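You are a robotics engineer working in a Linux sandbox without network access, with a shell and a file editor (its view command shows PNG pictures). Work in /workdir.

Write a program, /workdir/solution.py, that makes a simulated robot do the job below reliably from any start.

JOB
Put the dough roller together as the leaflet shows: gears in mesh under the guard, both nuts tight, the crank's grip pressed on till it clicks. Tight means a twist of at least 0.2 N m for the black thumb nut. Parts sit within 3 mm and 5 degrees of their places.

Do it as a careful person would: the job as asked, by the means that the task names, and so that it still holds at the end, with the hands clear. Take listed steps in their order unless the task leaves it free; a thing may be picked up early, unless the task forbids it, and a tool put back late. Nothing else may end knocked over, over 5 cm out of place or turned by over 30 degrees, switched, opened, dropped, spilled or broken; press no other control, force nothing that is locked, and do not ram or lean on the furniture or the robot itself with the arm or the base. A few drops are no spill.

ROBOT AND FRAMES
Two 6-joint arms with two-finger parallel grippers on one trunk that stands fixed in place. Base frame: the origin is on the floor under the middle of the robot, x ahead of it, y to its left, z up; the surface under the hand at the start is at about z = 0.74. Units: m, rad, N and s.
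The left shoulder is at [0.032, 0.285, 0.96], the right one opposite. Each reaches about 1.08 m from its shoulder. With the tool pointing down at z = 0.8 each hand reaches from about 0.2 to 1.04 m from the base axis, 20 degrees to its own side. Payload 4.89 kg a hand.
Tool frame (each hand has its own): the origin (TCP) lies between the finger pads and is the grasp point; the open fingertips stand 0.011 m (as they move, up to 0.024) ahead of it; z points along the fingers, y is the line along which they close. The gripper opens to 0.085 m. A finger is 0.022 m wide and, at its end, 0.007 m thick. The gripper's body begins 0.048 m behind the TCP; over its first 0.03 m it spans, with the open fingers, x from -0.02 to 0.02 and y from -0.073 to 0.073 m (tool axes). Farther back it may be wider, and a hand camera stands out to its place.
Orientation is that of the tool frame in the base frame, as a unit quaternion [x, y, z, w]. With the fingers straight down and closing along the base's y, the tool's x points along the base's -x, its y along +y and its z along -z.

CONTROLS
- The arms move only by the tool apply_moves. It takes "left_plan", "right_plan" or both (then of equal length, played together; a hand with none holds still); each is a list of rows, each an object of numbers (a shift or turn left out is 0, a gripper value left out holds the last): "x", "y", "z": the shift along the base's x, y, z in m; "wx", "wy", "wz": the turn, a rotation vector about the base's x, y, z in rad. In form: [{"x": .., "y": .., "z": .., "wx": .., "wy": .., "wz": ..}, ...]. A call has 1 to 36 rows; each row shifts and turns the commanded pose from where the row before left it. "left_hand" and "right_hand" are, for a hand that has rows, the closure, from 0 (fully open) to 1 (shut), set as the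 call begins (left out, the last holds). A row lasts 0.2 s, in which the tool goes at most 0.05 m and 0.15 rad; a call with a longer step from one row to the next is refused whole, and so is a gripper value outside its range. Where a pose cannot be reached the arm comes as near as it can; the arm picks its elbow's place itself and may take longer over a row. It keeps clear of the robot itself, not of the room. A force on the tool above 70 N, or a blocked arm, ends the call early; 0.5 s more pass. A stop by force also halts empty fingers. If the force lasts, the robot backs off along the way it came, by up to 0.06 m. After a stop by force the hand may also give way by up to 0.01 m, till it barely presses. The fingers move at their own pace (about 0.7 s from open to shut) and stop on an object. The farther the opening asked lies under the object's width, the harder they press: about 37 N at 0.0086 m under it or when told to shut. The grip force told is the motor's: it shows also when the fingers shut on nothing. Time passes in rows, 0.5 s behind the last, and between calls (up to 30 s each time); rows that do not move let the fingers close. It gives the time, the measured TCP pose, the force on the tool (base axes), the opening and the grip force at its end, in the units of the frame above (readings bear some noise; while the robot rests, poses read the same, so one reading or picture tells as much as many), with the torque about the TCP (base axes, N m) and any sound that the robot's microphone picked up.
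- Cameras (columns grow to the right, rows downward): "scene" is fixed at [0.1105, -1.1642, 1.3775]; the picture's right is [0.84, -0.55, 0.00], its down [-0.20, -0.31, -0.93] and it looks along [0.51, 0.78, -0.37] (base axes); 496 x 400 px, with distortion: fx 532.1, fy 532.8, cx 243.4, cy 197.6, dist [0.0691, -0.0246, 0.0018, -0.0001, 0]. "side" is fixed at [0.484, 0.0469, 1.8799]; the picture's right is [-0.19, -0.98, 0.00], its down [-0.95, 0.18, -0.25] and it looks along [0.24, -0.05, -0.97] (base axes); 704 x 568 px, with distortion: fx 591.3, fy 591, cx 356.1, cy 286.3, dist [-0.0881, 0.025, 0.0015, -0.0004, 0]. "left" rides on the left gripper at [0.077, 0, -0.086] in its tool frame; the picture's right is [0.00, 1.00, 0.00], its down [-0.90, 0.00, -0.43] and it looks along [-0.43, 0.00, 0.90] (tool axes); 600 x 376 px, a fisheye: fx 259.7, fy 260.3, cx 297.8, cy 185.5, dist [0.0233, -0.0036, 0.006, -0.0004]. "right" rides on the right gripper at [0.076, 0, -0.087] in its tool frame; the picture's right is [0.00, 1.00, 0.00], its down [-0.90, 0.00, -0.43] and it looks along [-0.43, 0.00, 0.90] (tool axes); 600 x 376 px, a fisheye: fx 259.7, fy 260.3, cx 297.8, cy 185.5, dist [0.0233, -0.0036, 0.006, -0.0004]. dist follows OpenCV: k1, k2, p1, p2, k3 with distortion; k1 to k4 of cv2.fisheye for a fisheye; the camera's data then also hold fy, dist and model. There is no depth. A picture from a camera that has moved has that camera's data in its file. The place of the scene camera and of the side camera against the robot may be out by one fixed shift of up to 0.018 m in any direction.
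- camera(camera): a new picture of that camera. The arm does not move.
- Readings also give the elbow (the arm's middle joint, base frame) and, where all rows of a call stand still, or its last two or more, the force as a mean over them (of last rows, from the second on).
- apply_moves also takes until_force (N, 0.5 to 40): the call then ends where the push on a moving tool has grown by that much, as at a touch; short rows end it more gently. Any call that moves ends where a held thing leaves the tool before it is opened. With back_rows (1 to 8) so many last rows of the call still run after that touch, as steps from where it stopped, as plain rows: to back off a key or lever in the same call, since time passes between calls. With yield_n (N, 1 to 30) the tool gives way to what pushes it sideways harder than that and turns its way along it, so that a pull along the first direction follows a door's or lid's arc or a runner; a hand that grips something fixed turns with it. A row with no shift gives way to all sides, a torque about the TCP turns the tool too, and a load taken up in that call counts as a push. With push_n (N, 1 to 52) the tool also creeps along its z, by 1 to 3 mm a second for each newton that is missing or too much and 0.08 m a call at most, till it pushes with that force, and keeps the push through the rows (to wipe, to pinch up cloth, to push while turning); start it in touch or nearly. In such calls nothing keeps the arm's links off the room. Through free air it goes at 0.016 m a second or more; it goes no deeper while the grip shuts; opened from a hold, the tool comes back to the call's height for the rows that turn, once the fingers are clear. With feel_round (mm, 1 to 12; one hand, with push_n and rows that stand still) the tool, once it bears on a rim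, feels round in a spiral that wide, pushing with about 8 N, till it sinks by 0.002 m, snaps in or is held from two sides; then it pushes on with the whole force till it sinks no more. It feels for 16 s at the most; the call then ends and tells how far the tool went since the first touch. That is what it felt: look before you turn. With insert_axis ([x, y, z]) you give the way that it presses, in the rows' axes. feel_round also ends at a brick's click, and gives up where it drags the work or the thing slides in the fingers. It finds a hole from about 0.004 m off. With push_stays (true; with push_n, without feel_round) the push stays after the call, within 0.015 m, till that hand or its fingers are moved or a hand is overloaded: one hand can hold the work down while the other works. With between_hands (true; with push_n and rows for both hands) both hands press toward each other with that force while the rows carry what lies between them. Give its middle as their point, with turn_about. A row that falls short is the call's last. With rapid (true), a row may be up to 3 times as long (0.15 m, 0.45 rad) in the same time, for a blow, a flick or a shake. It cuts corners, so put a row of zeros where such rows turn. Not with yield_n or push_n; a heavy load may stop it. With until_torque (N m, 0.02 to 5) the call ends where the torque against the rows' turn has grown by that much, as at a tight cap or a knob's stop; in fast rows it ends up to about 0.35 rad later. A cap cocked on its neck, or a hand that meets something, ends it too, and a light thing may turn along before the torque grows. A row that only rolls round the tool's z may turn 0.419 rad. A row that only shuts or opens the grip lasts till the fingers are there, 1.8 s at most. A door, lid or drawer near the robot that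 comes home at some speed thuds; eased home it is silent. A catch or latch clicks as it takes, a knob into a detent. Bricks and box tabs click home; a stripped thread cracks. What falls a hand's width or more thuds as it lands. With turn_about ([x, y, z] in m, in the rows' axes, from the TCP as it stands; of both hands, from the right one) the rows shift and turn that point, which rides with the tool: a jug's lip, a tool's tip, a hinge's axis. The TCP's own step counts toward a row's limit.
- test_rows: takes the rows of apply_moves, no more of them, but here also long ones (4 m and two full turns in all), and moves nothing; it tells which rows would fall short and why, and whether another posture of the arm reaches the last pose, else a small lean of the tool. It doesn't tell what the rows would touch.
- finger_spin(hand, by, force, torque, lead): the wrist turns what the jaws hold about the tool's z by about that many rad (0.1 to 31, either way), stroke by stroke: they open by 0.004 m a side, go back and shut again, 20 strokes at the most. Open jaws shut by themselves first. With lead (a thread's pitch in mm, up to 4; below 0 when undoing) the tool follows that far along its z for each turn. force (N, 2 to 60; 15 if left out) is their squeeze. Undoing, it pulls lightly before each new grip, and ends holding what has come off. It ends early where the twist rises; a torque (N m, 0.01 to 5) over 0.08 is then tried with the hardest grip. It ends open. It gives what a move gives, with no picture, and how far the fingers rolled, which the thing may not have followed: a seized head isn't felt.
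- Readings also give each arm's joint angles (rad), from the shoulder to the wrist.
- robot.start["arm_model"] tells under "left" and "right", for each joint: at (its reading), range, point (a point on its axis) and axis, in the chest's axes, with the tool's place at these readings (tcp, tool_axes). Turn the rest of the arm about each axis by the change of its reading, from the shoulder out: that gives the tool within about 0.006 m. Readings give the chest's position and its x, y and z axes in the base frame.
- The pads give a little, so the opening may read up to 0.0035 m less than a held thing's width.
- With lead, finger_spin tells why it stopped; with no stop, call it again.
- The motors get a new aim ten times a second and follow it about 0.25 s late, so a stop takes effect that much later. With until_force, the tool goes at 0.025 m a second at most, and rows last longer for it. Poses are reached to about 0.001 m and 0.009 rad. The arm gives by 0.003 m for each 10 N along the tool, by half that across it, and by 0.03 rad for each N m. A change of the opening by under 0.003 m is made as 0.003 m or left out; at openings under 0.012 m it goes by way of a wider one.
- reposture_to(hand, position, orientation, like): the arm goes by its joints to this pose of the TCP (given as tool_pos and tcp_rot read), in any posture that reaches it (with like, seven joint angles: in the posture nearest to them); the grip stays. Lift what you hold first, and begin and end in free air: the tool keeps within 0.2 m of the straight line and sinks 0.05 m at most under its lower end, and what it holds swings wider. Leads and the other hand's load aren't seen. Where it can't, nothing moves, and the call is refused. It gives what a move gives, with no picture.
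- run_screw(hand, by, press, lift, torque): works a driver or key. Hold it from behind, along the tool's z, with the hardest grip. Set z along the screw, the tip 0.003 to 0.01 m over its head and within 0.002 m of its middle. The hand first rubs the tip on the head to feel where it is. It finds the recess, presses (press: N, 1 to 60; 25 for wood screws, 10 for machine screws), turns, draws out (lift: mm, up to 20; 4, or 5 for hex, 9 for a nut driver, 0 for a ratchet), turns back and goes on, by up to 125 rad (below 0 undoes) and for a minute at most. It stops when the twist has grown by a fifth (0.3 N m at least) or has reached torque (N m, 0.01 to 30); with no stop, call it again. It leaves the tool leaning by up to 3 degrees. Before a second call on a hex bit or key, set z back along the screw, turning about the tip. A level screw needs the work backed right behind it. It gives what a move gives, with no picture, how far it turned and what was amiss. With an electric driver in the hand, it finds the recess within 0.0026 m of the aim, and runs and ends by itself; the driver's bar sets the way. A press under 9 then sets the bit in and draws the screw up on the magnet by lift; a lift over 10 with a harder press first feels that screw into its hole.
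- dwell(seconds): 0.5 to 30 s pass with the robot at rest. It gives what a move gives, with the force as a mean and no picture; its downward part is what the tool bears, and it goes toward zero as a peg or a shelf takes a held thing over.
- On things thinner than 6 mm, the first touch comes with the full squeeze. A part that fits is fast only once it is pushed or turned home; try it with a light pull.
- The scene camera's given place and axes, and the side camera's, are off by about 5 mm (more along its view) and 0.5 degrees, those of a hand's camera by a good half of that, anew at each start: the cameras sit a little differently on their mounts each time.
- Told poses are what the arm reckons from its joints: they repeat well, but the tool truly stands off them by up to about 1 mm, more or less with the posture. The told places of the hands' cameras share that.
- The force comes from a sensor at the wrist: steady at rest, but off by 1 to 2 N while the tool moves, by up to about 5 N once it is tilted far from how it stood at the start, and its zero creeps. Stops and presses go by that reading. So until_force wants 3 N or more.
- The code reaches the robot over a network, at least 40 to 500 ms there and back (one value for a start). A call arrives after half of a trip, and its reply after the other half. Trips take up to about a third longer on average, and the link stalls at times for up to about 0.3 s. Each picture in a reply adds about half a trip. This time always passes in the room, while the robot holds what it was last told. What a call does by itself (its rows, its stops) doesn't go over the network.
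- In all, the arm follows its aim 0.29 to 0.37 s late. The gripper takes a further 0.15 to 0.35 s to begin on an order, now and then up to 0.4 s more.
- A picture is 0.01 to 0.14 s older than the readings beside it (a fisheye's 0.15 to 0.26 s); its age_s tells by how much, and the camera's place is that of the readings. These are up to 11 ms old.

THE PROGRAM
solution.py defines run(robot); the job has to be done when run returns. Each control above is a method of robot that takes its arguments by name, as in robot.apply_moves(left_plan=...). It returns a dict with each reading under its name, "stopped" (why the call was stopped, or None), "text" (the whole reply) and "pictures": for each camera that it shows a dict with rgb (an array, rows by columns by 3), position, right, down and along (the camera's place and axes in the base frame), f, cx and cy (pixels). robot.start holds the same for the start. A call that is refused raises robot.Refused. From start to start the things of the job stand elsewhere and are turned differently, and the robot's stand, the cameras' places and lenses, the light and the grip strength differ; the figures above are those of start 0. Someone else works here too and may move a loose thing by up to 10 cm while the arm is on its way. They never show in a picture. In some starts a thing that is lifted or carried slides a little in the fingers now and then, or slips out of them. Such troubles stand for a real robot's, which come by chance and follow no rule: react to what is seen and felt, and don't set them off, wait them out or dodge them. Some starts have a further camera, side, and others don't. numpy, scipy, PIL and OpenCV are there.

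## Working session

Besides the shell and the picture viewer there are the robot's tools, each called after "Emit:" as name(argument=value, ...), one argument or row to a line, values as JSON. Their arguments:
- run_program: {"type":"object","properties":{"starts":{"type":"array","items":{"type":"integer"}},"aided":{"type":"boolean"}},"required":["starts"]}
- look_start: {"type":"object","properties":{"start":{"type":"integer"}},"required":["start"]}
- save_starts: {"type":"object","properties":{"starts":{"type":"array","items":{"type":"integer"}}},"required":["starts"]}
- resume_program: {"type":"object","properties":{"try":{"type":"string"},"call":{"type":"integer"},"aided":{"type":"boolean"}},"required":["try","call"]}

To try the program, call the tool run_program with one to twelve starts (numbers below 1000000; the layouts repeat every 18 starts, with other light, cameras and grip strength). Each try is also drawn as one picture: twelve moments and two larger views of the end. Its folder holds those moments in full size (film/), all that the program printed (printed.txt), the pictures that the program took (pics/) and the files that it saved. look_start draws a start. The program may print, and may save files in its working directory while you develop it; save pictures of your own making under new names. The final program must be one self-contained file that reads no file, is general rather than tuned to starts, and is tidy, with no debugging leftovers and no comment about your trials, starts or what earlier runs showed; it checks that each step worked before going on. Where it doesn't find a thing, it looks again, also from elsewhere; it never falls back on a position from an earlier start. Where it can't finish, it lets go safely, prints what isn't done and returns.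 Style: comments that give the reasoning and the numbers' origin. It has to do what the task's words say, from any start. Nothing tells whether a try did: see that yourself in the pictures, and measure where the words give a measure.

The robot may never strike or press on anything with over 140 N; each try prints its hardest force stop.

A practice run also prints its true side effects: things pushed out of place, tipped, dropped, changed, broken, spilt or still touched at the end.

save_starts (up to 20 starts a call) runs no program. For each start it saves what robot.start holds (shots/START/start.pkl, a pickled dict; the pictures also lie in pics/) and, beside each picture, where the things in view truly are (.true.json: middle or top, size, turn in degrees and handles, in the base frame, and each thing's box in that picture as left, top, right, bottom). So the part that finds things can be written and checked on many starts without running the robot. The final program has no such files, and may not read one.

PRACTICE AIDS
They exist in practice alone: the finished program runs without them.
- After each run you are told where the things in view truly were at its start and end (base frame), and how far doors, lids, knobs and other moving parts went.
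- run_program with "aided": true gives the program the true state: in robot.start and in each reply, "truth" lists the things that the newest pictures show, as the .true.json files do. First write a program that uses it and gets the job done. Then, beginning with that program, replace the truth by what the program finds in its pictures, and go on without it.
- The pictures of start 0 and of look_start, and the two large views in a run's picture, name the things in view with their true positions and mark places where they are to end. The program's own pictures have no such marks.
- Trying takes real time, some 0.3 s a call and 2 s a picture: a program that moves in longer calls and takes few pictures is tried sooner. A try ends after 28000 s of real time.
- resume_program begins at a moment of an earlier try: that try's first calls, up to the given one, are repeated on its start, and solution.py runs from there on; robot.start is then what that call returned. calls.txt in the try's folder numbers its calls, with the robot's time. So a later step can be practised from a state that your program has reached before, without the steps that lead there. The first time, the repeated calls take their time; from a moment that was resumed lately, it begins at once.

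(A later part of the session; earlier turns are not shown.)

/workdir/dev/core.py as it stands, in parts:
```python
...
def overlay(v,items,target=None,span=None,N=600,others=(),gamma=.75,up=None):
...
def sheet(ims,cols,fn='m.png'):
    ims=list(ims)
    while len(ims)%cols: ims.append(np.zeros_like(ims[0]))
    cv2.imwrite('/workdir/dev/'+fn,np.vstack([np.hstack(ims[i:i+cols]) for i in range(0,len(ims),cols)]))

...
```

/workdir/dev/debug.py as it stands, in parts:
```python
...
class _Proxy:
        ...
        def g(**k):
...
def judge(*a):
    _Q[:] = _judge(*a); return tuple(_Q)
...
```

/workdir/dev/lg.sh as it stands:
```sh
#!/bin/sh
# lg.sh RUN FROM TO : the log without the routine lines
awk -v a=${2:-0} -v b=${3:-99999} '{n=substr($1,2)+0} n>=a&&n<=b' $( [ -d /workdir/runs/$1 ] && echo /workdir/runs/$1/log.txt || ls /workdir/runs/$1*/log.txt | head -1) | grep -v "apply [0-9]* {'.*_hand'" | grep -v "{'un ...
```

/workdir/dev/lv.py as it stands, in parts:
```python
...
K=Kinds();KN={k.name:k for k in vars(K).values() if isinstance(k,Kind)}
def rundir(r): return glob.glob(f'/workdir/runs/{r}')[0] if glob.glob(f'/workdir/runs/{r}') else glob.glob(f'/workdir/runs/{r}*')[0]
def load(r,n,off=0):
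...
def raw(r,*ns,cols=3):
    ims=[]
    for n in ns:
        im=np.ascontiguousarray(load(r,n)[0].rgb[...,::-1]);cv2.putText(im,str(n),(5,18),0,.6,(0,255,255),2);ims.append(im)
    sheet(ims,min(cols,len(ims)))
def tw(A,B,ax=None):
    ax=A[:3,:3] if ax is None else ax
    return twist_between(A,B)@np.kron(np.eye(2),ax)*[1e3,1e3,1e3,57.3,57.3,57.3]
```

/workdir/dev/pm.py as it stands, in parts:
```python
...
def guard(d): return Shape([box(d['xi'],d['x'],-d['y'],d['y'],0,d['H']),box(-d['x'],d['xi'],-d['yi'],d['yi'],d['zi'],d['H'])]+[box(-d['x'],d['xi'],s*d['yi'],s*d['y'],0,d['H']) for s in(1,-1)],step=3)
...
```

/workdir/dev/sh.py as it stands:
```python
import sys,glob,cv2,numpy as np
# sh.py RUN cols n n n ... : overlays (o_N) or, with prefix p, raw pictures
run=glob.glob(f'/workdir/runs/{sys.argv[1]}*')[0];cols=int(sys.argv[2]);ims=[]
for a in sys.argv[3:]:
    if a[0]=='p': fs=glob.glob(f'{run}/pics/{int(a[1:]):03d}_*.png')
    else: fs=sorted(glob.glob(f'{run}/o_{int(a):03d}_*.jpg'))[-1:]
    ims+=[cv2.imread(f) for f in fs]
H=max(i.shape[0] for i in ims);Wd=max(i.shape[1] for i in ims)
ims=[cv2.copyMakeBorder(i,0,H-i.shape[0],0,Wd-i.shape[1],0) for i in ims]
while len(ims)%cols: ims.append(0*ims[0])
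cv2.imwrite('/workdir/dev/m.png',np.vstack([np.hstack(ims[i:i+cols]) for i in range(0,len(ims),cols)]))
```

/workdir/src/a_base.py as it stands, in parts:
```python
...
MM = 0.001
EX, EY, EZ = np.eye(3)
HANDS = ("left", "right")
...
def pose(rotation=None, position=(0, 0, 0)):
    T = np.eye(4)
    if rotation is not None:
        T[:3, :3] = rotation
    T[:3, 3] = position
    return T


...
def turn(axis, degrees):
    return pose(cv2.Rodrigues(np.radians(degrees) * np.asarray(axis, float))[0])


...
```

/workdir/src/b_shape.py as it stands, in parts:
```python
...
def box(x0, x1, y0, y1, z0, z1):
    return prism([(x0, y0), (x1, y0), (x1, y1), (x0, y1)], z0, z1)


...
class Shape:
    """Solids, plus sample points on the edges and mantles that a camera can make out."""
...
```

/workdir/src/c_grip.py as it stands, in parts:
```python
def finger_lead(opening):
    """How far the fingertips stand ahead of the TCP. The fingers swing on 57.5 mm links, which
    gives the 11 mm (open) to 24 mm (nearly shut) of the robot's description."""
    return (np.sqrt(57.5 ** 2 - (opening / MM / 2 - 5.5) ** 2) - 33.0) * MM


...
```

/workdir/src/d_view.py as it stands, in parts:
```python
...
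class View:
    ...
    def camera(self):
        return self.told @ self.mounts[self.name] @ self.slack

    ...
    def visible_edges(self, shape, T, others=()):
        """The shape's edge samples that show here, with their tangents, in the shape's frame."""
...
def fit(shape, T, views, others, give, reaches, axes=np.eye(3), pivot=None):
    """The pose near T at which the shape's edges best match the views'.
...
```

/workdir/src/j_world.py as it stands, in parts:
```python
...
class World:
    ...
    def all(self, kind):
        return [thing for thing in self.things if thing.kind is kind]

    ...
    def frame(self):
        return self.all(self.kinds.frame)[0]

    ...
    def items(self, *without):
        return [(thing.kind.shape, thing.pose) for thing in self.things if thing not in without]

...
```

```bash
cd /workdir && for r in 2 19; do echo == $r; dev/lg.sh 017_start$r | sed -n '/STEP do crank t/,/STEP do crank.s/p' | cut -c1-150; done; ls runs/017_start5 | grep -v "^[ovs]_"; cat runs/017_start5/printed.txt
```

```text
== 2
[448] STEP do crank t=1551.0 cpu73
[455] hexagon roll -6.0
[461] measure crank [459, 461] True q1.21 [-0.41 -0.32 -0.02] [ 0.01 -0. -0.26]
[461] grab right crank lean30 w23.9 play9 [2. 0. 9.54]
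[466] measure crank [466] True q0.95 [0.92 1.17 0. ] [-0. -0. 0.37]
[472] frame q1.15 [ 0.36 -0.84 0.01] [-0. 0. 0.04]
[472] held q0.30 [-1.37 -0.19 -0.29] [ 0.1 -0.15 0.41]
[474] settle 2 [-0.49 -0.19 0.28] [-0.31 -0.29 -0.18]
[476] frame q1.27 [0.23 0.2 0. ] [-0. 0. -0.01]
[476] held q0.25 [ 0.02 0.02 -0.13] [0. 0.05 0.16]
[479] settle 3 [ 0.21 -0.47 0.17] [-0. 0.35 0.06]
[480] . apply 21 {'uf': 8.0} t=1651.6 F[-2.8 -4. 1.8] M[-0.43 -0.21 -0.25] w23.9 
[480] enter [0. 0. 0. 0.] 0.1
[481] frame q1.01 [-0.14 -0.14 0. ] [-0. 0. 0.04]
[481] crank roll -6.2
[485] frame q1.02 [0.1 0.15 0. ] [-0. 0. -0.05]
[485] crank roll -4.5
[485] fitted crank q0.87 [-0.34 -0.04 0.18] [ 0. -0.2 -0.06] seat [-95.34 -0.04 98.28]
[485] STEP do crank's grip t=1661.9 cpu76
== 19
[517] STEP do crank t=1572.3 cpu86
[524] hexagon roll -4.5
[531] measure crank [529, 531] True q1.20 [-0.04 -0.19 0.02] [ 0.01 0.02 -0.13]
[531] grab left crank lean30 w23.9 play9 [2. 0. 9.54]
[534] measure crank [534] True q1.18 [ 0.02 0.7 -0.01] [-0.01 -0. 0.05]
[540] frame q0.98 [-0.14 -0.04 0.01] [-0. 0. -0.]
[540] held q0.23 [ 0.17 0.41 -0.48] [-0.43 0.08 0.54]
[543] settle 3 [ 0.54 -0.48 -0.17] [0.07 0. 0.19]
[545] frame q0.91 [ 0.3 -0.1 0.01] [-0. 0. 0.03]
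[545] held q0.28 [-0.04 -0.01 -0.04] [-0.04 -0.43 0.05]
[547] settle 2 [-0.09 -0.42 -0.01] [ 0.15 -0.27 0.21]
[548] . apply 20 {'uf': 8.0} t=1655.0 F[-7.2 -1.4 -0.3] M[0.08 0.15 0.16] w24.0 
[548] enter [0. 0. 0. 0.] -0.8
[549] frame q0.83 [0.52 0.19 0.02] [-0. 0. 0.02]
[549] crank roll -4.3
[553] frame q0.86 [0.11 0.28 0.02] [-0. 0. 0.02]
[553] crank roll 1.1
[553] fitted crank q0.91 [-0.87 0.42 -0.36] [-0.18 -0.29 -0.15] seat [-95.87 0.42 97.74]
[553] STEP do crank's grip t=1665.0 cpu89
calls.txt
film
film.png
log.txt
pics
printed.txt
solution.py
Stopped: the crank cannot be set down. Not done: crank, crank's grip.
calls 1003 setbacks ['the bronze block is not where it was', 'the crank does not sit at its place', 'the crank does not go in']
```

```bash
cd /workdir && dev/lg.sh 017_start3 | grep "STEP\|SETBACK\|SITE\|FIND\|left the\|thud\|SLID\|grab\|set_down\|enter" | cut -c1-230
```

```text
[72] STEP arrange t=186.4 cpu27
[72] SITE [-60. 0. 0.] [ 0. -0. 40.] cpu9
[76] grab left frame lean10 w13.2 play9 [ 82. 17.57 136.21]
[83] grab right frame lean0 w13.2 play9 [-82. -20. 136.]
[102] STEP do drive roller t=305.1 cpu37
[108] grab right drive roller lean8 w33.8 play9 [12. -1.17 -8.92]
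[126] SLID 31.7 44.0
[133] enter [0. 0. 0. 0.] 1.5
[136] STEP do bronze block at the gears' end t=382.2 cpu43
[142] grab left bronze block lean0 w20.9 play9 [ 0. 0. 19.4]
[149] . apply 12 {'uf': 20} t=418.8 F[ 0. 0.2 -0.2] M[-0.04 0.01 0. ] w0.0 stopped in row 7 (left hand): the held thing left the tool; the commanded pose is now the measured one 
[149] SETBACK stopped in row 7 (left hand): the held thing left the tool; the commanded pose is now the measured one < do fill take guarded >
[154] STEP do bronze block at the gears' end t=432.5 cpu44
[159] grab left bronze block lean0 w20.9 play9 [ 0. 0. 19.4]
[177] enter [0. 0. 0. 0.] 0.6
[180] STEP do bronze block at the crank's end t=497.9 cpu46
[185] grab left bronze block lean0 w20.9 play9 [ 0. 0. 19.4]
[202] enter [0. 0. 0. 0.] 0.7
[205] STEP do top roller t=564.1 cpu49
[212] grab right top roller lean0 w33.8 play9 [12. -2.33 -8.69]
[235] enter [0. 0. 0. 0.] 0.6
[238] STEP do keeper at the gears' end t=639.3 cpu53
[244] grab left keeper lean0 w20.9 play9 [ 0. 0. 18.]
[263] enter [0. 0. 0. 0.] 0.1
[266] STEP do keeper at the crank's end t=714.0 cpu56
[271] grab left keeper lean15 w20.9 play9 [ 0. -0.78 16.1 ]
[289] enter [0. 0. 0. 0.] 0.5
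[292] STEP do guard t=771.8 cpu58
[297] grab left guard lean0 w54.8 play9 [ 0. 0. 122.]
[313] SETBACK stopped in row 10 (left hand): FORCE
[313] set_down left [864.88 270.34 740.09]
[325] STEP do guard t=859.0 cpu60
[329] grab left guard lean0 w54.8 play9 [ 0. 0. 122.]
[337] . apply 27 {} t=888.0 F[0.6 0.7 0.2] M[-0.11 0.13 0. ] w0.0 stopped in row 10 (left hand): the held thing left the tool; the commanded pose is now the measured one thud
[337] SETBACK stopped in row 10 (left hand): the held thing left the tool; the commanded pose is now the measured one < do fill fit_in go >
[342] FIND AGAIN guard
[454] STEP do guard t=1195.4 cpu77
[458] FIND AGAIN guard
[560] SETBACK the guard is nowhere to be seen < do fill inspect find_again >
[564] STEP do guard t=1483.9 cpu94
[569] FIND AGAIN guard
[675] SETBACK the guard is nowhere to be seen < do fill inspect find_again >
[679] STEP do guard t=1800.2 cpu113
[683] FIND AGAIN guard
[781] SETBACK the guard is nowhere to be seen < do fill inspect find_again >
[785] STEP do guard t=2080.3 cpu129
[790] FIND AGAIN guard
[896] SETBACK the guard is nowhere to be seen < do fill inspect find_again >
[897] END t=2390.6 cpu144 ['thud']
```

```bash
cd /workdir && sed -n '/^\[292\] STEP/,/^\[342\] FIND/p' runs/017_start3/log.txt | sed 's/  */ /g' | cut -c1-200; python3 dev/sh.py 017_start3 4 111 126 130 300 307 311 315 332; ls runs/017_start3/o_3[0-3]*
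```

```text
[292] STEP do guard t=771.8 cpu58
[294] . apply 5 {'left_hand': 0.0} t=777.3 F[ 0. -0.3 -0.2] M[ 0.03 -0.01 0. ] w84.8 
[297] measure guard [295, 297] True q0.99 [-0.29 -0.23 -0.07] [ -0.15 0.14 -179.99]
[297] grab left guard lean0 w54.8 play9 [ 0. 0. 122.]
[298] . apply 5 {'left_hand': 0.1435294117647059} t=784.2 F[1.3 0.1 0.3] M[-0.01 0.18 -0.04] w72.8 
[301] measure guard [301] True q1.09 [-0.28 -0.03 -0.02] [ 0.04 -0. -0.16]
[302] . apply 3 {'until_force': 7.0} t=794.6 F[-0.1 0.4 -0.1] M[-0.08 0.01 0. ] w72.8 
[303] . apply 11 {'until_force': 7.0} t=797.5 F[0.3 0.4 0.2] M[-0.07 0.05 0.02] w72.8 
[304] . apply 5 {'left_hand': 1.0} t=799.6 F[0.6 0.5 2.8] M[-0.06 0.09 0.03] w54.9 
[305] . apply 12 {'until_force': 20} t=802.7 F[-0.1 0.3 -0.6] M[-0.06 0. 0.01] w54.9 
[308] frame q1.17 [-0.04 0.02 -0.02] [ 0. 0. -0.]
[308] held q0.29 [0.08 0.29 0.13] [-0.2 0.03 0.27]
[311] settle 3 [-0.2 0.27 0.62] [ 0.29 -0.13 0.1 ]
[312] . apply 11 {'until_force': 7.0} t=822.1 F[ 1. 1. -0.6] M[-0.01 0.05 0. ] w54.9 stopped in row 10 (left hand): the force on the tool changed by as much as was asked; the commanded pose now lies o
[313] SETBACK stopped in row 10 (left hand): the force on the tool changed by as much as was asked; the commanded pose now lies on the row's line, as far along as the tool got < do fill fit_in guarded
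[313] set_down left [864.88 270.34 740.09]
[316] held q0.09 [ 0.14 -0.12 0.34] [ 0.03 0.36 -0.36]
[317] . apply 3 {'until_force': 7.0} t=838.4 F[0.7 0.4 0. ] M[-0.08 0.11 0. ] w54.9 
[318] . apply 22 {'until_force': 5.0} t=843.3 F[0.5 0.4 0.5] M[-0.09 0.05 0.01] w54.9 stopped in row 21 (left hand): the force on the tool changed by as much as was asked; the commanded pose now lies 
[319] . apply 5 {'left_hand': 0.1435294117647059} t=845.4 F[0.2 0.4 0.3] M[-0.09 0.05 0.01] w73.3 
[322] . apply 5 {'left_hand': 0.0} t=852.5 F[ 0. 0.1 -0.6] M[-0.02 -0.01 0. ] w85.3 
[325] measure frame [323, 325] True q1.10 [-0.17 -0.07 0. ] [-0.04 0.04 -0.02]
[325] STEP do guard t=859.0 cpu60
[329] measure guard [327, 329] True q1.24 [ 1.1 0.91 -0.04] [ -0.06 0.12 -179.34]
[329] grab left guard lean0 w54.8 play9 [ 0. 0. 122.]
[330] . apply 5 {'left_hand': 0.1435294117647059} t=870.4 F[-0.4 -0.2 -0.9] M[ 0.07 -0.07 -0.03] w73.3 
[332] measure guard [332] True q1.25 [ 0.1 -0.13 -0.01] [ 0.05 0.05 -0.71]
[333] . apply 3 {'until_force': 7.0} t=876.9 F[ 0.2 0.1 -0.2] M[-0.03 0.03 0.02] w73.3 
[334] . apply 11 {'until_force': 7.0} t=879.8 F[0.3 0.4 0.1] M[-0.06 0.04 0.01] w73.3 
[335] . apply 5 {'left_hand': 1.0} t=882.1 F[0.2 0. 2.7] M[-0.05 0.06 0.02] w55.1 
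[336] . apply 12 {'until_force': 20} t=885.2 F[ 0.3 0.1 -0.8] M[-0.03 0.07 -0.01] w55.1 
[337] . apply 27 {} t=888.0 F[0.6 0.7 0.2] M[-0.11 0.13 0. ] w0.0 stopped in row 10 (left hand): the held thing left the tool; the commanded pose is now the measured one thud
[337] SETBACK stopped in row 10 (left hand): the held thing left the tool; the commanded pose is now the measured one < do fill fit_in go >
[339] . apply 5 {'left_hand': 0.0} t=892.6 F[ 0.6 0.7 -0.1] M[-0.11 0.1 0.01] w84.8 
[342] measure frame [340, 342] True q1.14 [ 0.31 0.11 -0.07] [ 0.05 -0.02 0.05]
[342] FIND AGAIN guard
runs/017_start3/o_301_m.jpg
runs/017_start3/o_308_h.jpg
runs/017_start3/o_316_h.jpg
runs/017_start3/o_325_m.jpg
runs/017_start3/o_329_m.jpg
runs/017_start3/o_332_m.jpg
```

View /workdir/dev/m.png

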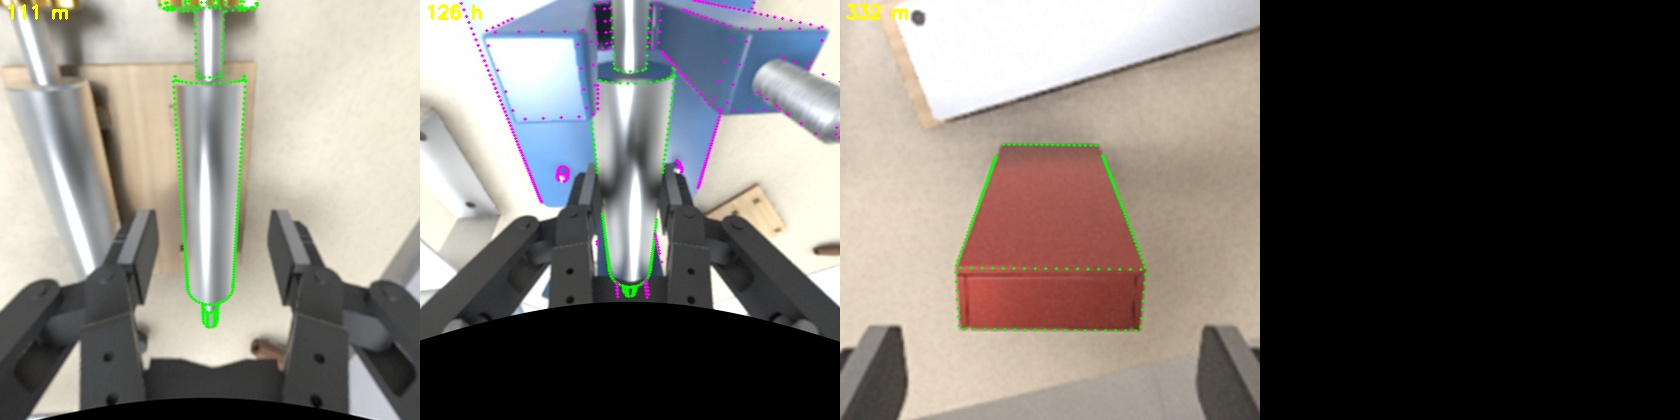

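```bash
cd /workdir && cat dev/core.py | head -40; cat > dev/t1.py <<'E'
exec(open('/workdir/dev/lv.py').read())
ims=[]
for n in (295,297,301,308,327,329):
    v,W=load('017_start3',n);g=W.all(K.guard)[0];o=W.items(g)
    for k,T in enumerate([g.pose,g.pose@turn(EZ,180)]):
        if n==308: continue
        U=fit(K.guard.shape,T,[v],o,(3,3,.15,.15,.15,8),(3,2,1));print(n,k,np.round(judge(K.guard,U,[v],o),2),len(v.visible_edges(K.guard.shape,U,o)[0]))
    ims.append(overlay(v,[(K.guard.shape,g.pose)]))
sheet(ims,3)
E
python3 dev/t1.py
```

```text
import glob,pickle,json
L=lambda *a:None
for _f in sorted(x.split('/')[-1][:-3] for x in glob.glob('/workdir/src/*.py')): exec(compile(open(f'/workdir/src/{_f}.py').read(),_f,'exec'))
def tool_of(r,h): return pose(Rotation.from_quat(r[h+'_tcp_rot']).as_matrix(),r[h+'_tool_pos'])
S0=pickle.load(open('/workdir/shots/0/start.pkl','rb'))
NOM={h:inverse(tool_of(S0,h))@View(h,S0['pictures'][h],{}).told for h in HANDS}
def loadv(fn,mounts):
    p,r=pickle.load(open(fn,'rb')); tag=fn.split('/')[-1][:-4]
    h='right' if tag[:2] in('gd','bd') or tag in('t_top','t_c','pl_top') else 'left'
    v=View(h,p,mounts,None,.085); v.tool=v.told@inverse(NOM[h]); v.tag=tag; return v
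def overlay(v,items,target=None,span=None,N=600,others=(),gamma=.75,up=None):
    eye=v.camera[:3,3]
    if target is None: target=apply(items[0][1],items[0][0].middle)
    if span is None: span=items[0][0].radius*2.3
    d=unit(target-eye)
    if up is None: up=EZ if d[2]>-.95 else EX
    r=unit(np.cross(d,up)); dn=np.cross(d,r); g=(np.arange(N)-N/2+.5)*span/N
    uv=v.project(target+g[None,:,None]*r+g[:,None,None]*dn).astype(np.float32)
    im=cv2.remap(v.rgb,uv[...,0],uv[...,1],cv2.INTER_CUBIC); im=np.ascontiguousarray((255*(im/255.)**gamma).astype(np.uint8)[...,::-1])
    for k,(sh,T) in enumerate(items):
        P,_=v.visible_edges(sh,T,[o for o in list(items)+list(others) if o[1] is not T]); Y=apply(T,P)-eye
        s=np.linalg.norm(target-eye)/np.maximum(Y@d,1e-3); q=np.c_[(Y@r)*s,(Y@dn)*s]*N/span+N/2-.5
        for x in q[(np.abs(q)<2*N).all(1)]: cv2.circle(im,tuple(int(a) for a in x*16),17,[(0,255,0),(255,0,255),(0,0,255),(255,255,0)][k%4],-1,cv2.LINE_AA,4)
    cv2.putText(im,getattr(v,'tag',''),(5,18),0,.6,(0,255,255),2); return im
def sheet(ims,cols,fn='m.png'):
    ims=list(ims)
    while len(ims)%cols: ims.append(np.zeros_like(ims[0]))
    cv2.imwrite('/workdir/dev/'+fn,np.vstack([np.hstack(ims[i:i+cols]) for i in range(0,len(ims),cols)]))

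np.set_printoptions(precision=2,suppress=True,linewidth=170)
def truth_pose(K,t):
    n=t['name'];c=np.array(t['centre']);Z=lambda a:shift(c[0],c[1],.74)@turn(EZ,t['yaw']+a)
    if 'frame' in n:return K.frame,Z(0)@K.frame.first_rest
    if 'bronze' in n:return K.bronze,Z(0)@K.bronze.first_rest
    if 'keeper' in n:return K.keeper,Z(0)@K.keeper.first_rest
    if 'thumb' in n:return K.nut,Z(0)@K.nut.first_rest
    if 'dough' in n:return K.table,Z(0)@K.table.first_rest
    if 'top plate' in n:return K.plate,Z(0)@K.plate.first_rest
    if 'roller crank' in n:return K.crank,Z(180)@K.crank.first_rest
    if 'guard' in n:return K.guard,Z(0)@K.guard.rests[0 if t['tilt']<45 else 1]
295 0 [ 0.76 67.52] 186
295 1 [ 0.52 36.49] 302
297 0 [ 0.84 98.89] 222
297 1 [  0.83 138.29] 323
301 0 [ 0.74 64.46] 154
301 1 [ 0.55 51.44] 337
327 0 [ 0.52 35.39] 307
327 1 [ 0.79 72.85] 188
329 0 [  0.82 105.89] 222
329 1 [  0.89 157.61] 322
```

View /workdir/dev/m.png

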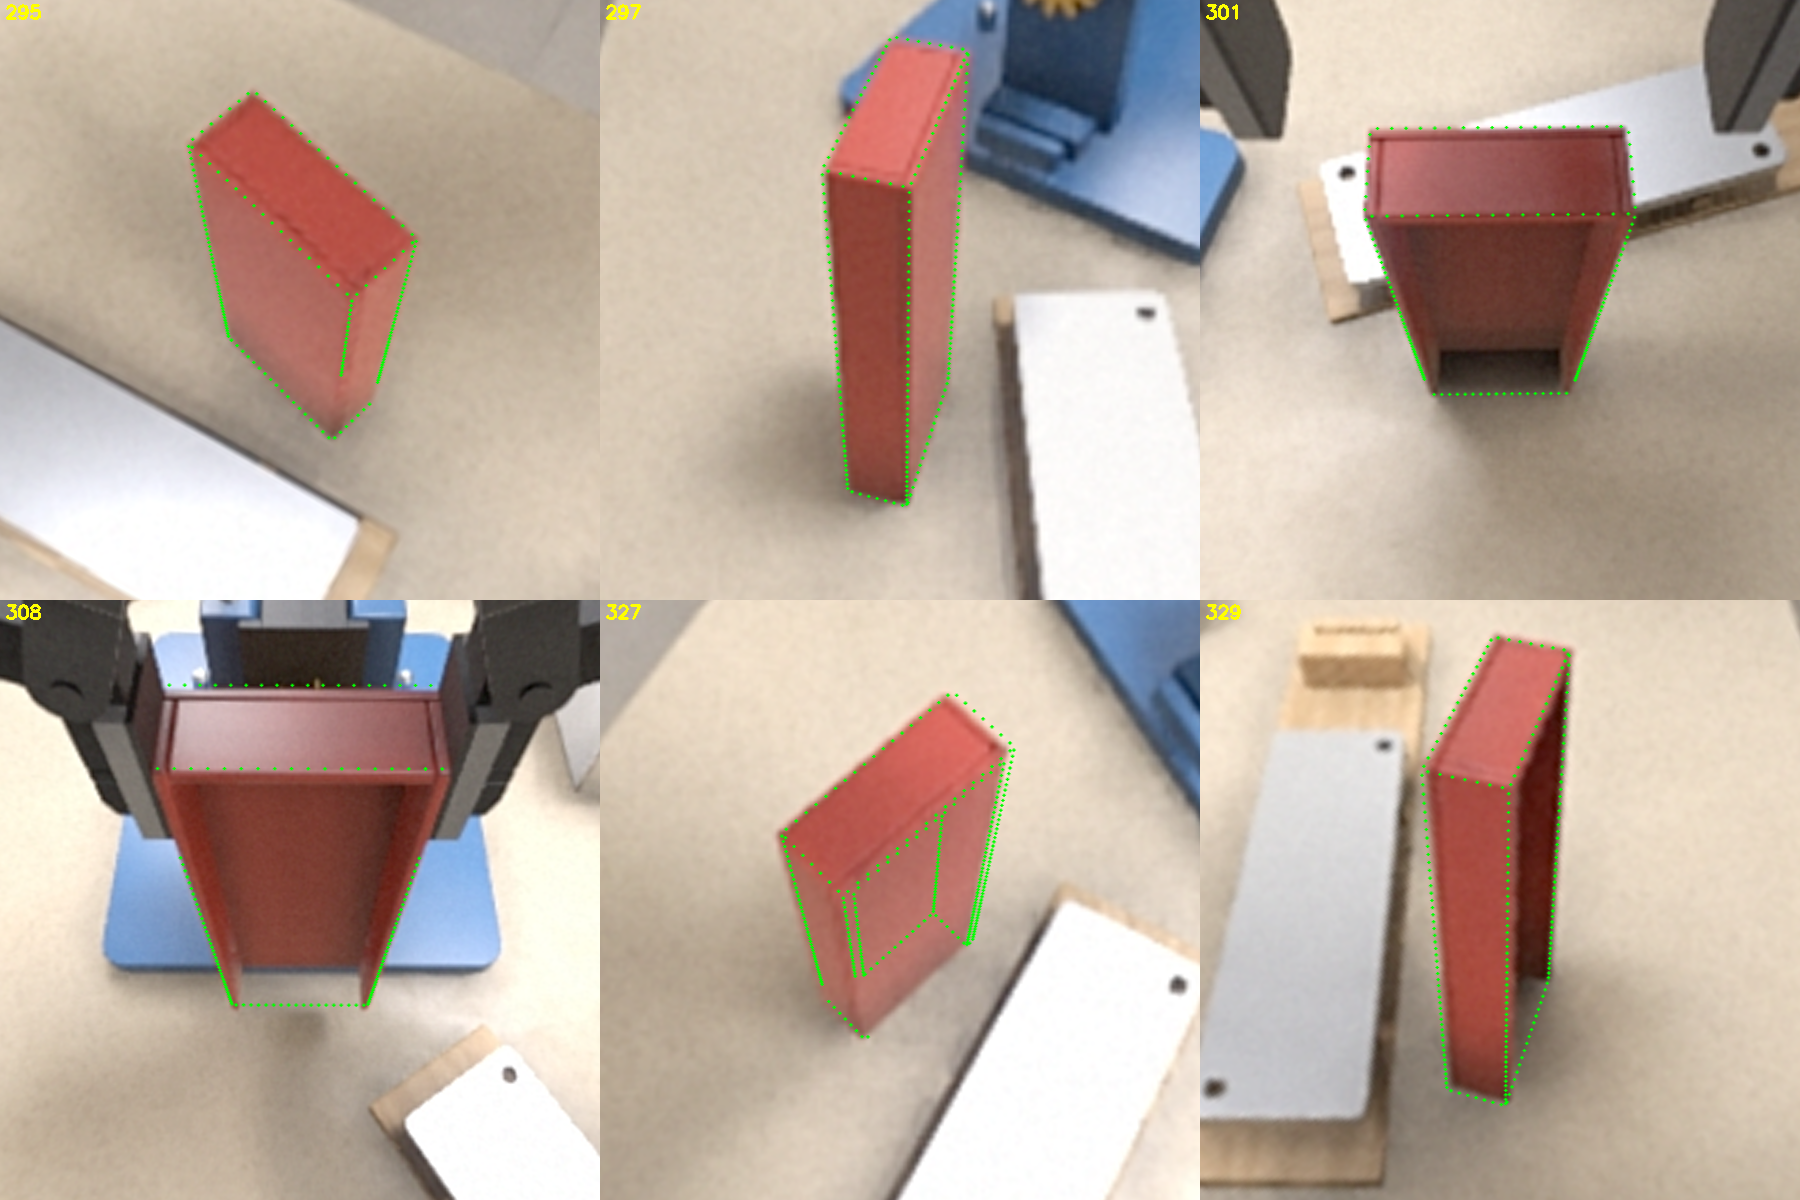

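```bash
cd /workdir && grep -c "left the tool" runs/*/log.txt | grep -v ":0"; grep "FIND AGAIN" runs/*/log.txt | awk -F'[:/]' '{print $2,$4}' | sort | uniq | head -30; grep -h "left the tool" runs/00[5-9]*/log.txt | cut -c1-120; cat > dev/t1.py <<'E'
exec(open('/workdir/dev/lv.py').read())
import re
ns=sorted(int(f[-7:-4]) for f in glob.glob('runs/017_start3/v_*.pkl'));ns=[n for n in ns if 342<n<400][:6];print(ns);raw('017_start3',*ns)
E
python3 dev/t1.py
```

```text
runs/017_start3/log.txt:4
017_start3 [342] FIND AGAIN guard
017_start3 [458] FIND AGAIN guard
017_start3 [569] FIND AGAIN guard
017_start3 [683] FIND AGAIN guard
017_start3 [790] FIND AGAIN guard
017_start5 [120] FIND AGAIN bronze block
017_start5 [638] FIND AGAIN crank
[344, 346, 348, 350, 352, 354]
```

View /workdir/dev/m.png

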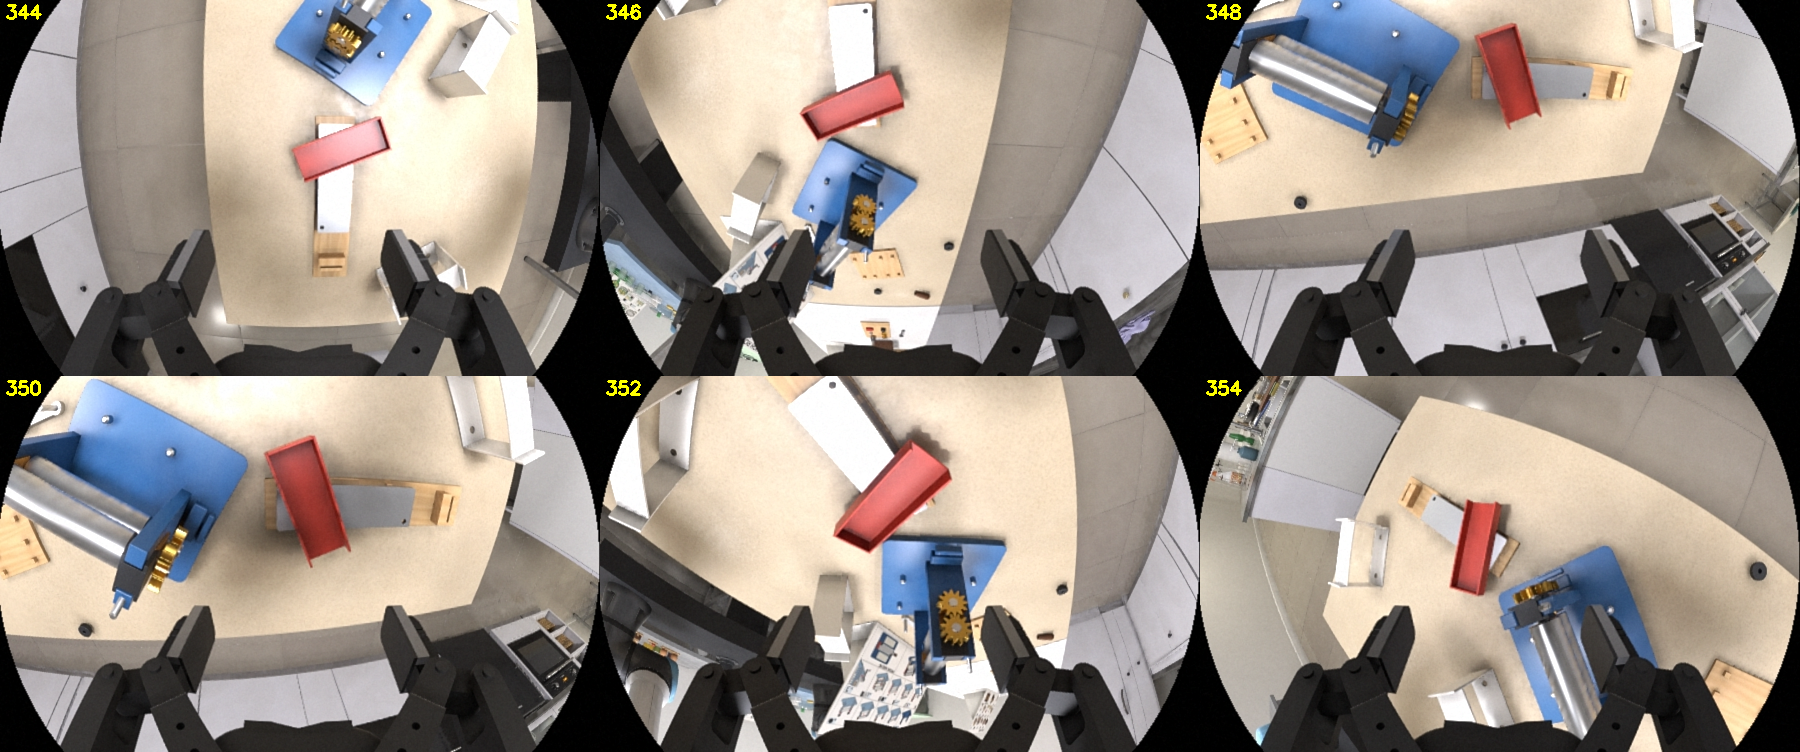

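```bash
cd /workdir && dev/lg.sh 017_start5 634 720 150 | grep -v "settle\|frame q" | head -50; echo ...; dev/lg.sh 017_start5 990 1100 200 | tail -8; grep -c thud runs/017_start5/log.txt; grep thud runs/017_start5/log.txt | cut -c1-100; tail -12 runs/017_start5/calls.txt | cut -c1-200
```

```text
[634] measure frame [632, 634] True q0.96 [-1.74 0.34 -0.03] [-0.05 -0.04 0.12]
[634] STEP do crank t=2037.2 cpu88
[638] measure crank [636, 638] False q0.31 [0. 0. 0.] [0. 0. 0.]
[638] FIND AGAIN crank
[648] measure crank [646, 648] True q0.94 [-0.08 -0.36 1.74] [-2.71 -3.62 -0.14]
[648] found [-29.26 76.32 -84.8 ] [-91.3 19.85 -26.36]
[648] grab right crank lean7 w8.0 play4 [68. -1. 28.]
[652] measure crank [652] True q0.80 [ 0.3 -0.43 -0.93] [1.62 3.01 0.63]
[656] set_down right [828.4 13.33 751.98]
[658] held q0.18 [1.38 0.5 0.01] [ 0.05 1.21 -0.86]
[660] . apply 22 {'uf': 5.0} t=2114.6 F[ 2. -0.7 0.3] M[0.1 0.3 0.01] w8.0 stopped in row 22 (right hand): FORCE
[667] measure crank [665, 667] True q0.85 [ 2.22 -1.1 -0.03] [-0. 0.01 -1. ]
[667] grab right crank lean30 w8.0 play4 [68. -0.87 27.5 ]
[670] measure crank [670] True q0.96 [-1.68 0.45 -0.06] [-0.01 0.01 -0.44]
[674] set_down right [ 613.74 -288.17 740. ]
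[677] held q0.16 [ 0.6 0.14 -0.29] [-0.24 -0.48 -0.21]
[679] . apply 22 {'uf': 5.0} t=2169.5 F[ 2.8 -0.1 -2.2] M[-0.3 -0.06 -0.2 ] w8.0 stopped in row 21 (right hand): FORCE
[686] measure crank [684, 686] True q0.81 [ 0.85 -1.63 -0.05] [-0.01 0.01 -0.33]
[686] grab right crank lean30 w23.9 play9 [2. 0. 9.54]
[689] measure crank [689] True q0.64 [0.59 1.6 0.01] [-0.02 0.01 0.03]
[696] SLID 6.3 11.4
[696] held q0.24 [ 2.68 0.89 -2.18] [-0.48 0.64 -0.7 ]
[700] held q0.25 [-0.05 0.26 0. ] [-0.24 0. -0.17]
[705] SLID 0.6 4.4
[705] held q0.27 [-0.97 0.68 2.42] [-0.41 0.72 -1.02]
[707] held q0.25 [0.13 0.03 0.02] [-0.01 0.22 -0.02]
[711] . apply 20 {'uf': 8.0} t=2245.3 F[ 1.9 0.4 -4.4] M[-0.15 -0.22 0.02] w23.9 stopped in row 8 (right hand): FORCE
[711] enter [0. 0. 0. 0.] 17.6
[713] SLID 0.9 4.6
[713] held q0.26 [-0.9 -0.11 9.55] [ 0.14 7.19 -0.07]
[716] SLID 5.3 10.5
[716] held q0.29 [-7.22 -0.23 -2.44] [ 0.46 -8.03 -0.02]
[719] held q0.31 [-0.01 -0.12 0.09] [ 0.4 0.05 -0.13]
...
[1003] set_down right [ 614.59 -289.8 739.95]
[1003] REFUSED apply_moves row 1 steps farther than a row can; nothing moved
[1003] set_down right [ 614.59 -289.8 739.95]
[1003] REFUSED apply_moves row 1 steps farther than a row can; nothing moved
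[1003] set_down right [ 614.59 -289.8 739.95]
[1003] REFUSED apply_moves row 1 steps farther than a row can; nothing moved
[1003] REFUSED apply_moves row 1 steps farther than a row can; nothing moved
[1003] END t=2829.1 cpu131 []
0
992 2796.3 s apply_moves
993 2797.4 s apply_moves
994 2798.7 s apply_moves
995 2799.1 s camera
996 2801.0 s apply_moves
997 2802.2 s apply_moves
998 2803.4 s apply_moves
999 2811.6 s apply_moves
1000 2819.8 s apply_moves
1001 2824.4 s apply_moves
1002 2827.2 s apply_moves
1003 2829.1 s apply_moves
```

```bash
cd /workdir && cat > dev/t1.py <<'E'
exec(open('/workdir/dev/lv.py').read())
def pads(op):
    inner,tip=op/MM/2,finger_lead(op)/MM
    return Shape([box(-11,11,s*inner,s*(inner+7.3),tip-37.5,tip) for s in (1,-1)],step=1.5)
ims=[]
for r in ['017_start5','017_start2','017_start19','017_start3','017_start6','017_start8','009_start1','009_start7']:
    d=rundir(r);ns=sorted(int(f.split('_')[-1][:-4]) for f in glob.glob(d+'/v_*.pkl'))
    try: st=pickle.load(open(f'{d}/v_{ns[45]:03d}.pkl','rb'))[3]
    except Exception as e: print(r,e);continue
    for h in HANDS:
        vs=[]
        for n in ns[:40]:
            if pickle.load(open(f'{d}/v_{n:03d}.pkl','rb'))[0]==h:
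                v=load(r,n)[0];v.mounts=st['mounts']
                if v.opening>.084: vs.append(v)
        out=[]
        for v in vs[:14]:
            tool=v.tool;v.tool=None;S=pads(.085)
            T=fit(S,tool,[v],[],(3,3,3,.01,.01,.01),(4,3,2,1,.7),tool[:3,:3]);out.append(tw(tool,T)[:3]);v.tool=tool
        out=np.array(out);print(r,h,len(out),'pads',np.median(out,0),out.std(0),'mount',tw(np.eye(4),st['mounts'][h]))
    v.tool=None;ims.append(overlay(v,[(S,T)],span=.13,up=-v.camera[:3,1]))
sheet(ims[:2],2)
E
python3 dev/t1.py
```

```text
017_start5 left 14 pads [ 0.54  0.42 -0.09] [0.76 0.08 0.1 ] mount [ 2.81 -1.73 -5.07 -0.14 -0.1   0.13]
017_start5 right 14 pads [ 0.33 -0.25 -0.1 ] [0.8  0.35 0.11] mount [ 1.14 -1.21 -1.56  0.11  0.   -0.03]
017_start2 left 14 pads [ 0.4   0.26 -0.27] [0.16 0.04 0.05] mount [-0.3   1.82 -3.51 -0.15  0.21  0.04]
017_start2 right 14 pads [ 0.19  0.25 -0.15] [0.39 0.46 0.14] mount [0.44 0.67 2.81 0.01 0.36 0.2 ]
017_start19 left 14 pads [0.47 0.02 0.32] [0.15 0.05 0.05] mount [ 1.86 -1.19  2.56 -0.4   0.16  0.08]
017_start19 right 14 pads [ 0.88  0.34 -0.4 ] [0.27 0.12 0.07] mount [ 1.42 -2.36 -3.38 -0.16  0.37 -0.23]
017_start3 left 14 pads [0.52 0.14 0.01] [0.2  0.06 0.08] mount [-0.03 -2.05 -2.43 -0.03  0.13  0.  ]
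017_start3 right 14 pads [0.29 0.35 0.17] [0.97 0.18 0.11] mount [-0.13 -1.16  0.12 -0.04  0.53  0.01]
017_start6 left 14 pads [-0.06 -0.01  0.29] [0.57 0.12 0.04] mount [-1.53  1.99  4.16 -0.02  0.4   0.02]
017_start6 right 14 pads [ 0.5   0.45 -0.04] [0.69 0.24 0.06] mount [-1.82 -2.93  2.41 -0.09 -0.07  0.03]
017_start8 left 14 pads [0.16 0.23 0.1 ] [0.2  0.09 0.08] mount [-1.02 -1.26  0.22 -0.25 -0.09 -0.03]
017_start8 right 14 pads [ 0.06  0.38 -0.37] [0.44 0.34 0.07] mount [ 0.65 -0.69 -5.13 -0.03  0.16 -0.25]
009_start1 left 14 pads [ 0.24  0.07 -0.08] [0.12 0.11 0.09] mount [-1.34  2.04 -4.02  0.05  0.12 -0.15]
009_start1 right 14 pads [-0.2   0.02 -0.24] [0.93 0.17 0.09] mount [-0.25  0.87 -0.88 -0.15  0.14  0.1 ]
009_start7 left 14 pads [ 0.06  0.26 -0.04] [0.22 0.09 0.08] mount [-0.88 -1.08  3.92  0.15  0.27 -0.18]
009_start7 right 14 pads [ 0.06 -0.19  0.05] [0.6  0.15 0.2 ] mount [ 2.21 -0.93 -0.44 -0.14  0.33  0.21]
```

View /workdir/dev/m.png

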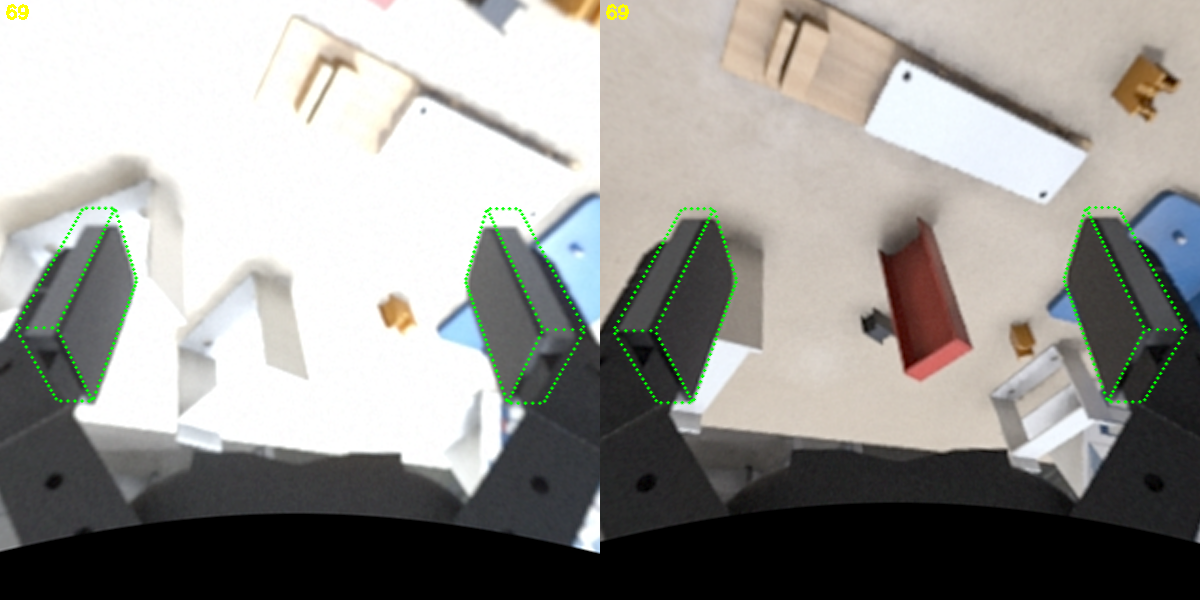

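```bash
cd /workdir && cat > dev/t1.py <<'E'
exec(open('/workdir/dev/lv.py').read())
for r in sys.argv[1:]:
    d=rundir(r);ns=sorted(int(f.split('_')[-1][:-4]) for f in glob.glob(d+'/v_*.pkl'))
    F=load(r,ns[45])[1].frame.pose
    for n in ns[45:]:
        if n>500:break
        v,W=load(r,n);fr=W.frame;o=W.items(fr)
        c=len(v.visible_edges(fr.kind.shape,fr.pose,o)[0]);dist=np.linalg.norm(v.camera[:3,3]-fr.middle)
        if c<250 or dist>.3: continue
        T=fit(fr.kind.shape,fr.pose,[v],o,(2,2,2,.3,.3,.3),(3,2,1,.7,.7))
        print(n,v.name,c,f'd{dist:.2f} lean{np.degrees(np.arccos(-v.tool[2,2]*.99999)):.0f} q{judge(fr.kind,T,[v],o)[0]:.2f}',tw(F,T,np.eye(3)),v.camera[:3,3])
E
python3 dev/t1.py 017_start5 | awk 'NR%2==0'
```

```text
146 left 745 d0.24 lean1 q0.65 [-0.45 -0.03 -0.37 -0.09  0.06 -0.01] [0.62 0.12 1.05]
163 left 441 d0.28 lean0 q0.47 [-0.31 -0.21  0.1   0.03  0.08 -0.01] [ 0.63 -0.21  0.92]
173 left 641 d0.25 lean1 q0.60 [-0.03  0.19  0.74  0.07  0.06 -0.05] [0.45 0.12 1.04]
196 left 317 d0.24 lean7 q0.68 [ 0.07 -0.27  0.04 -0.06 -0.01 -0.08] [0.63 0.03 1.06]
208 left 609 d0.20 lean7 q0.65 [-0.09 -0.25 -0.12  0.05 -0.04 -0.13] [0.63 0.02 1.02]
230 left 633 d0.23 lean1 q0.66 [ 0.01 -0.22 -0.29 -0.07  0.03 -0.07] [0.62 0.13 1.04]
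244 left 337 d0.29 lean15 q0.65 [ 0.31  0.45  0.16  0.13 -0.   -0.11] [ 0.32 -0.1   0.93]
255 left 478 d0.25 lean14 q0.61 [ 0.1  -0.04  0.91 -0.03  0.11 -0.02] [0.45 0.1  1.05]
296 left 363 d0.29 lean30 q0.67 [-0.32  0.08 -0.79 -0.16 -0.01 -0.06] [0.81 0.04 0.97]
308 left 569 d0.28 lean30 q0.62 [-0.15  0.1  -0.7   0.04  0.04 -0.12] [0.79 0.04 0.98]
336 left 304 d0.21 lean6 q0.73 [-0.45  0.33  0.59  0.05  0.1  -0.01] [0.56 0.19 0.99]
347 left 481 d0.27 lean0 q0.68 [ 0.19 -0.04  0.47 -0.   -0.11 -0.02] [ 0.61 -0.06  1.07]
360 left 297 d0.25 lean2 q0.63 [ 0.23  0.11 -0.08  0.14 -0.   -0.07] [0.56 0.08 1.08]
368 left 285 d0.28 lean0 q0.59 [-0.26  0.46  0.34 -0.1   0.08 -0.08] [0.56 0.32 0.9 ]
390 left 434 d0.29 lean1 q0.66 [ 0.21 -0.28  0.62 -0.12  0.07 -0.09] [0.46 0.14 1.09]
428 right 368 d0.24 lean1 q0.64 [ 0.68 -1.35  0.82 -0.02  0.02  0.14] [0.47 0.18 1.01]
461 right 392 d0.23 lean1 q0.55 [ 0.29 -0.5   0.48 -0.03 -0.16 -0.18] [ 0.6  -0.1   1.01]
```

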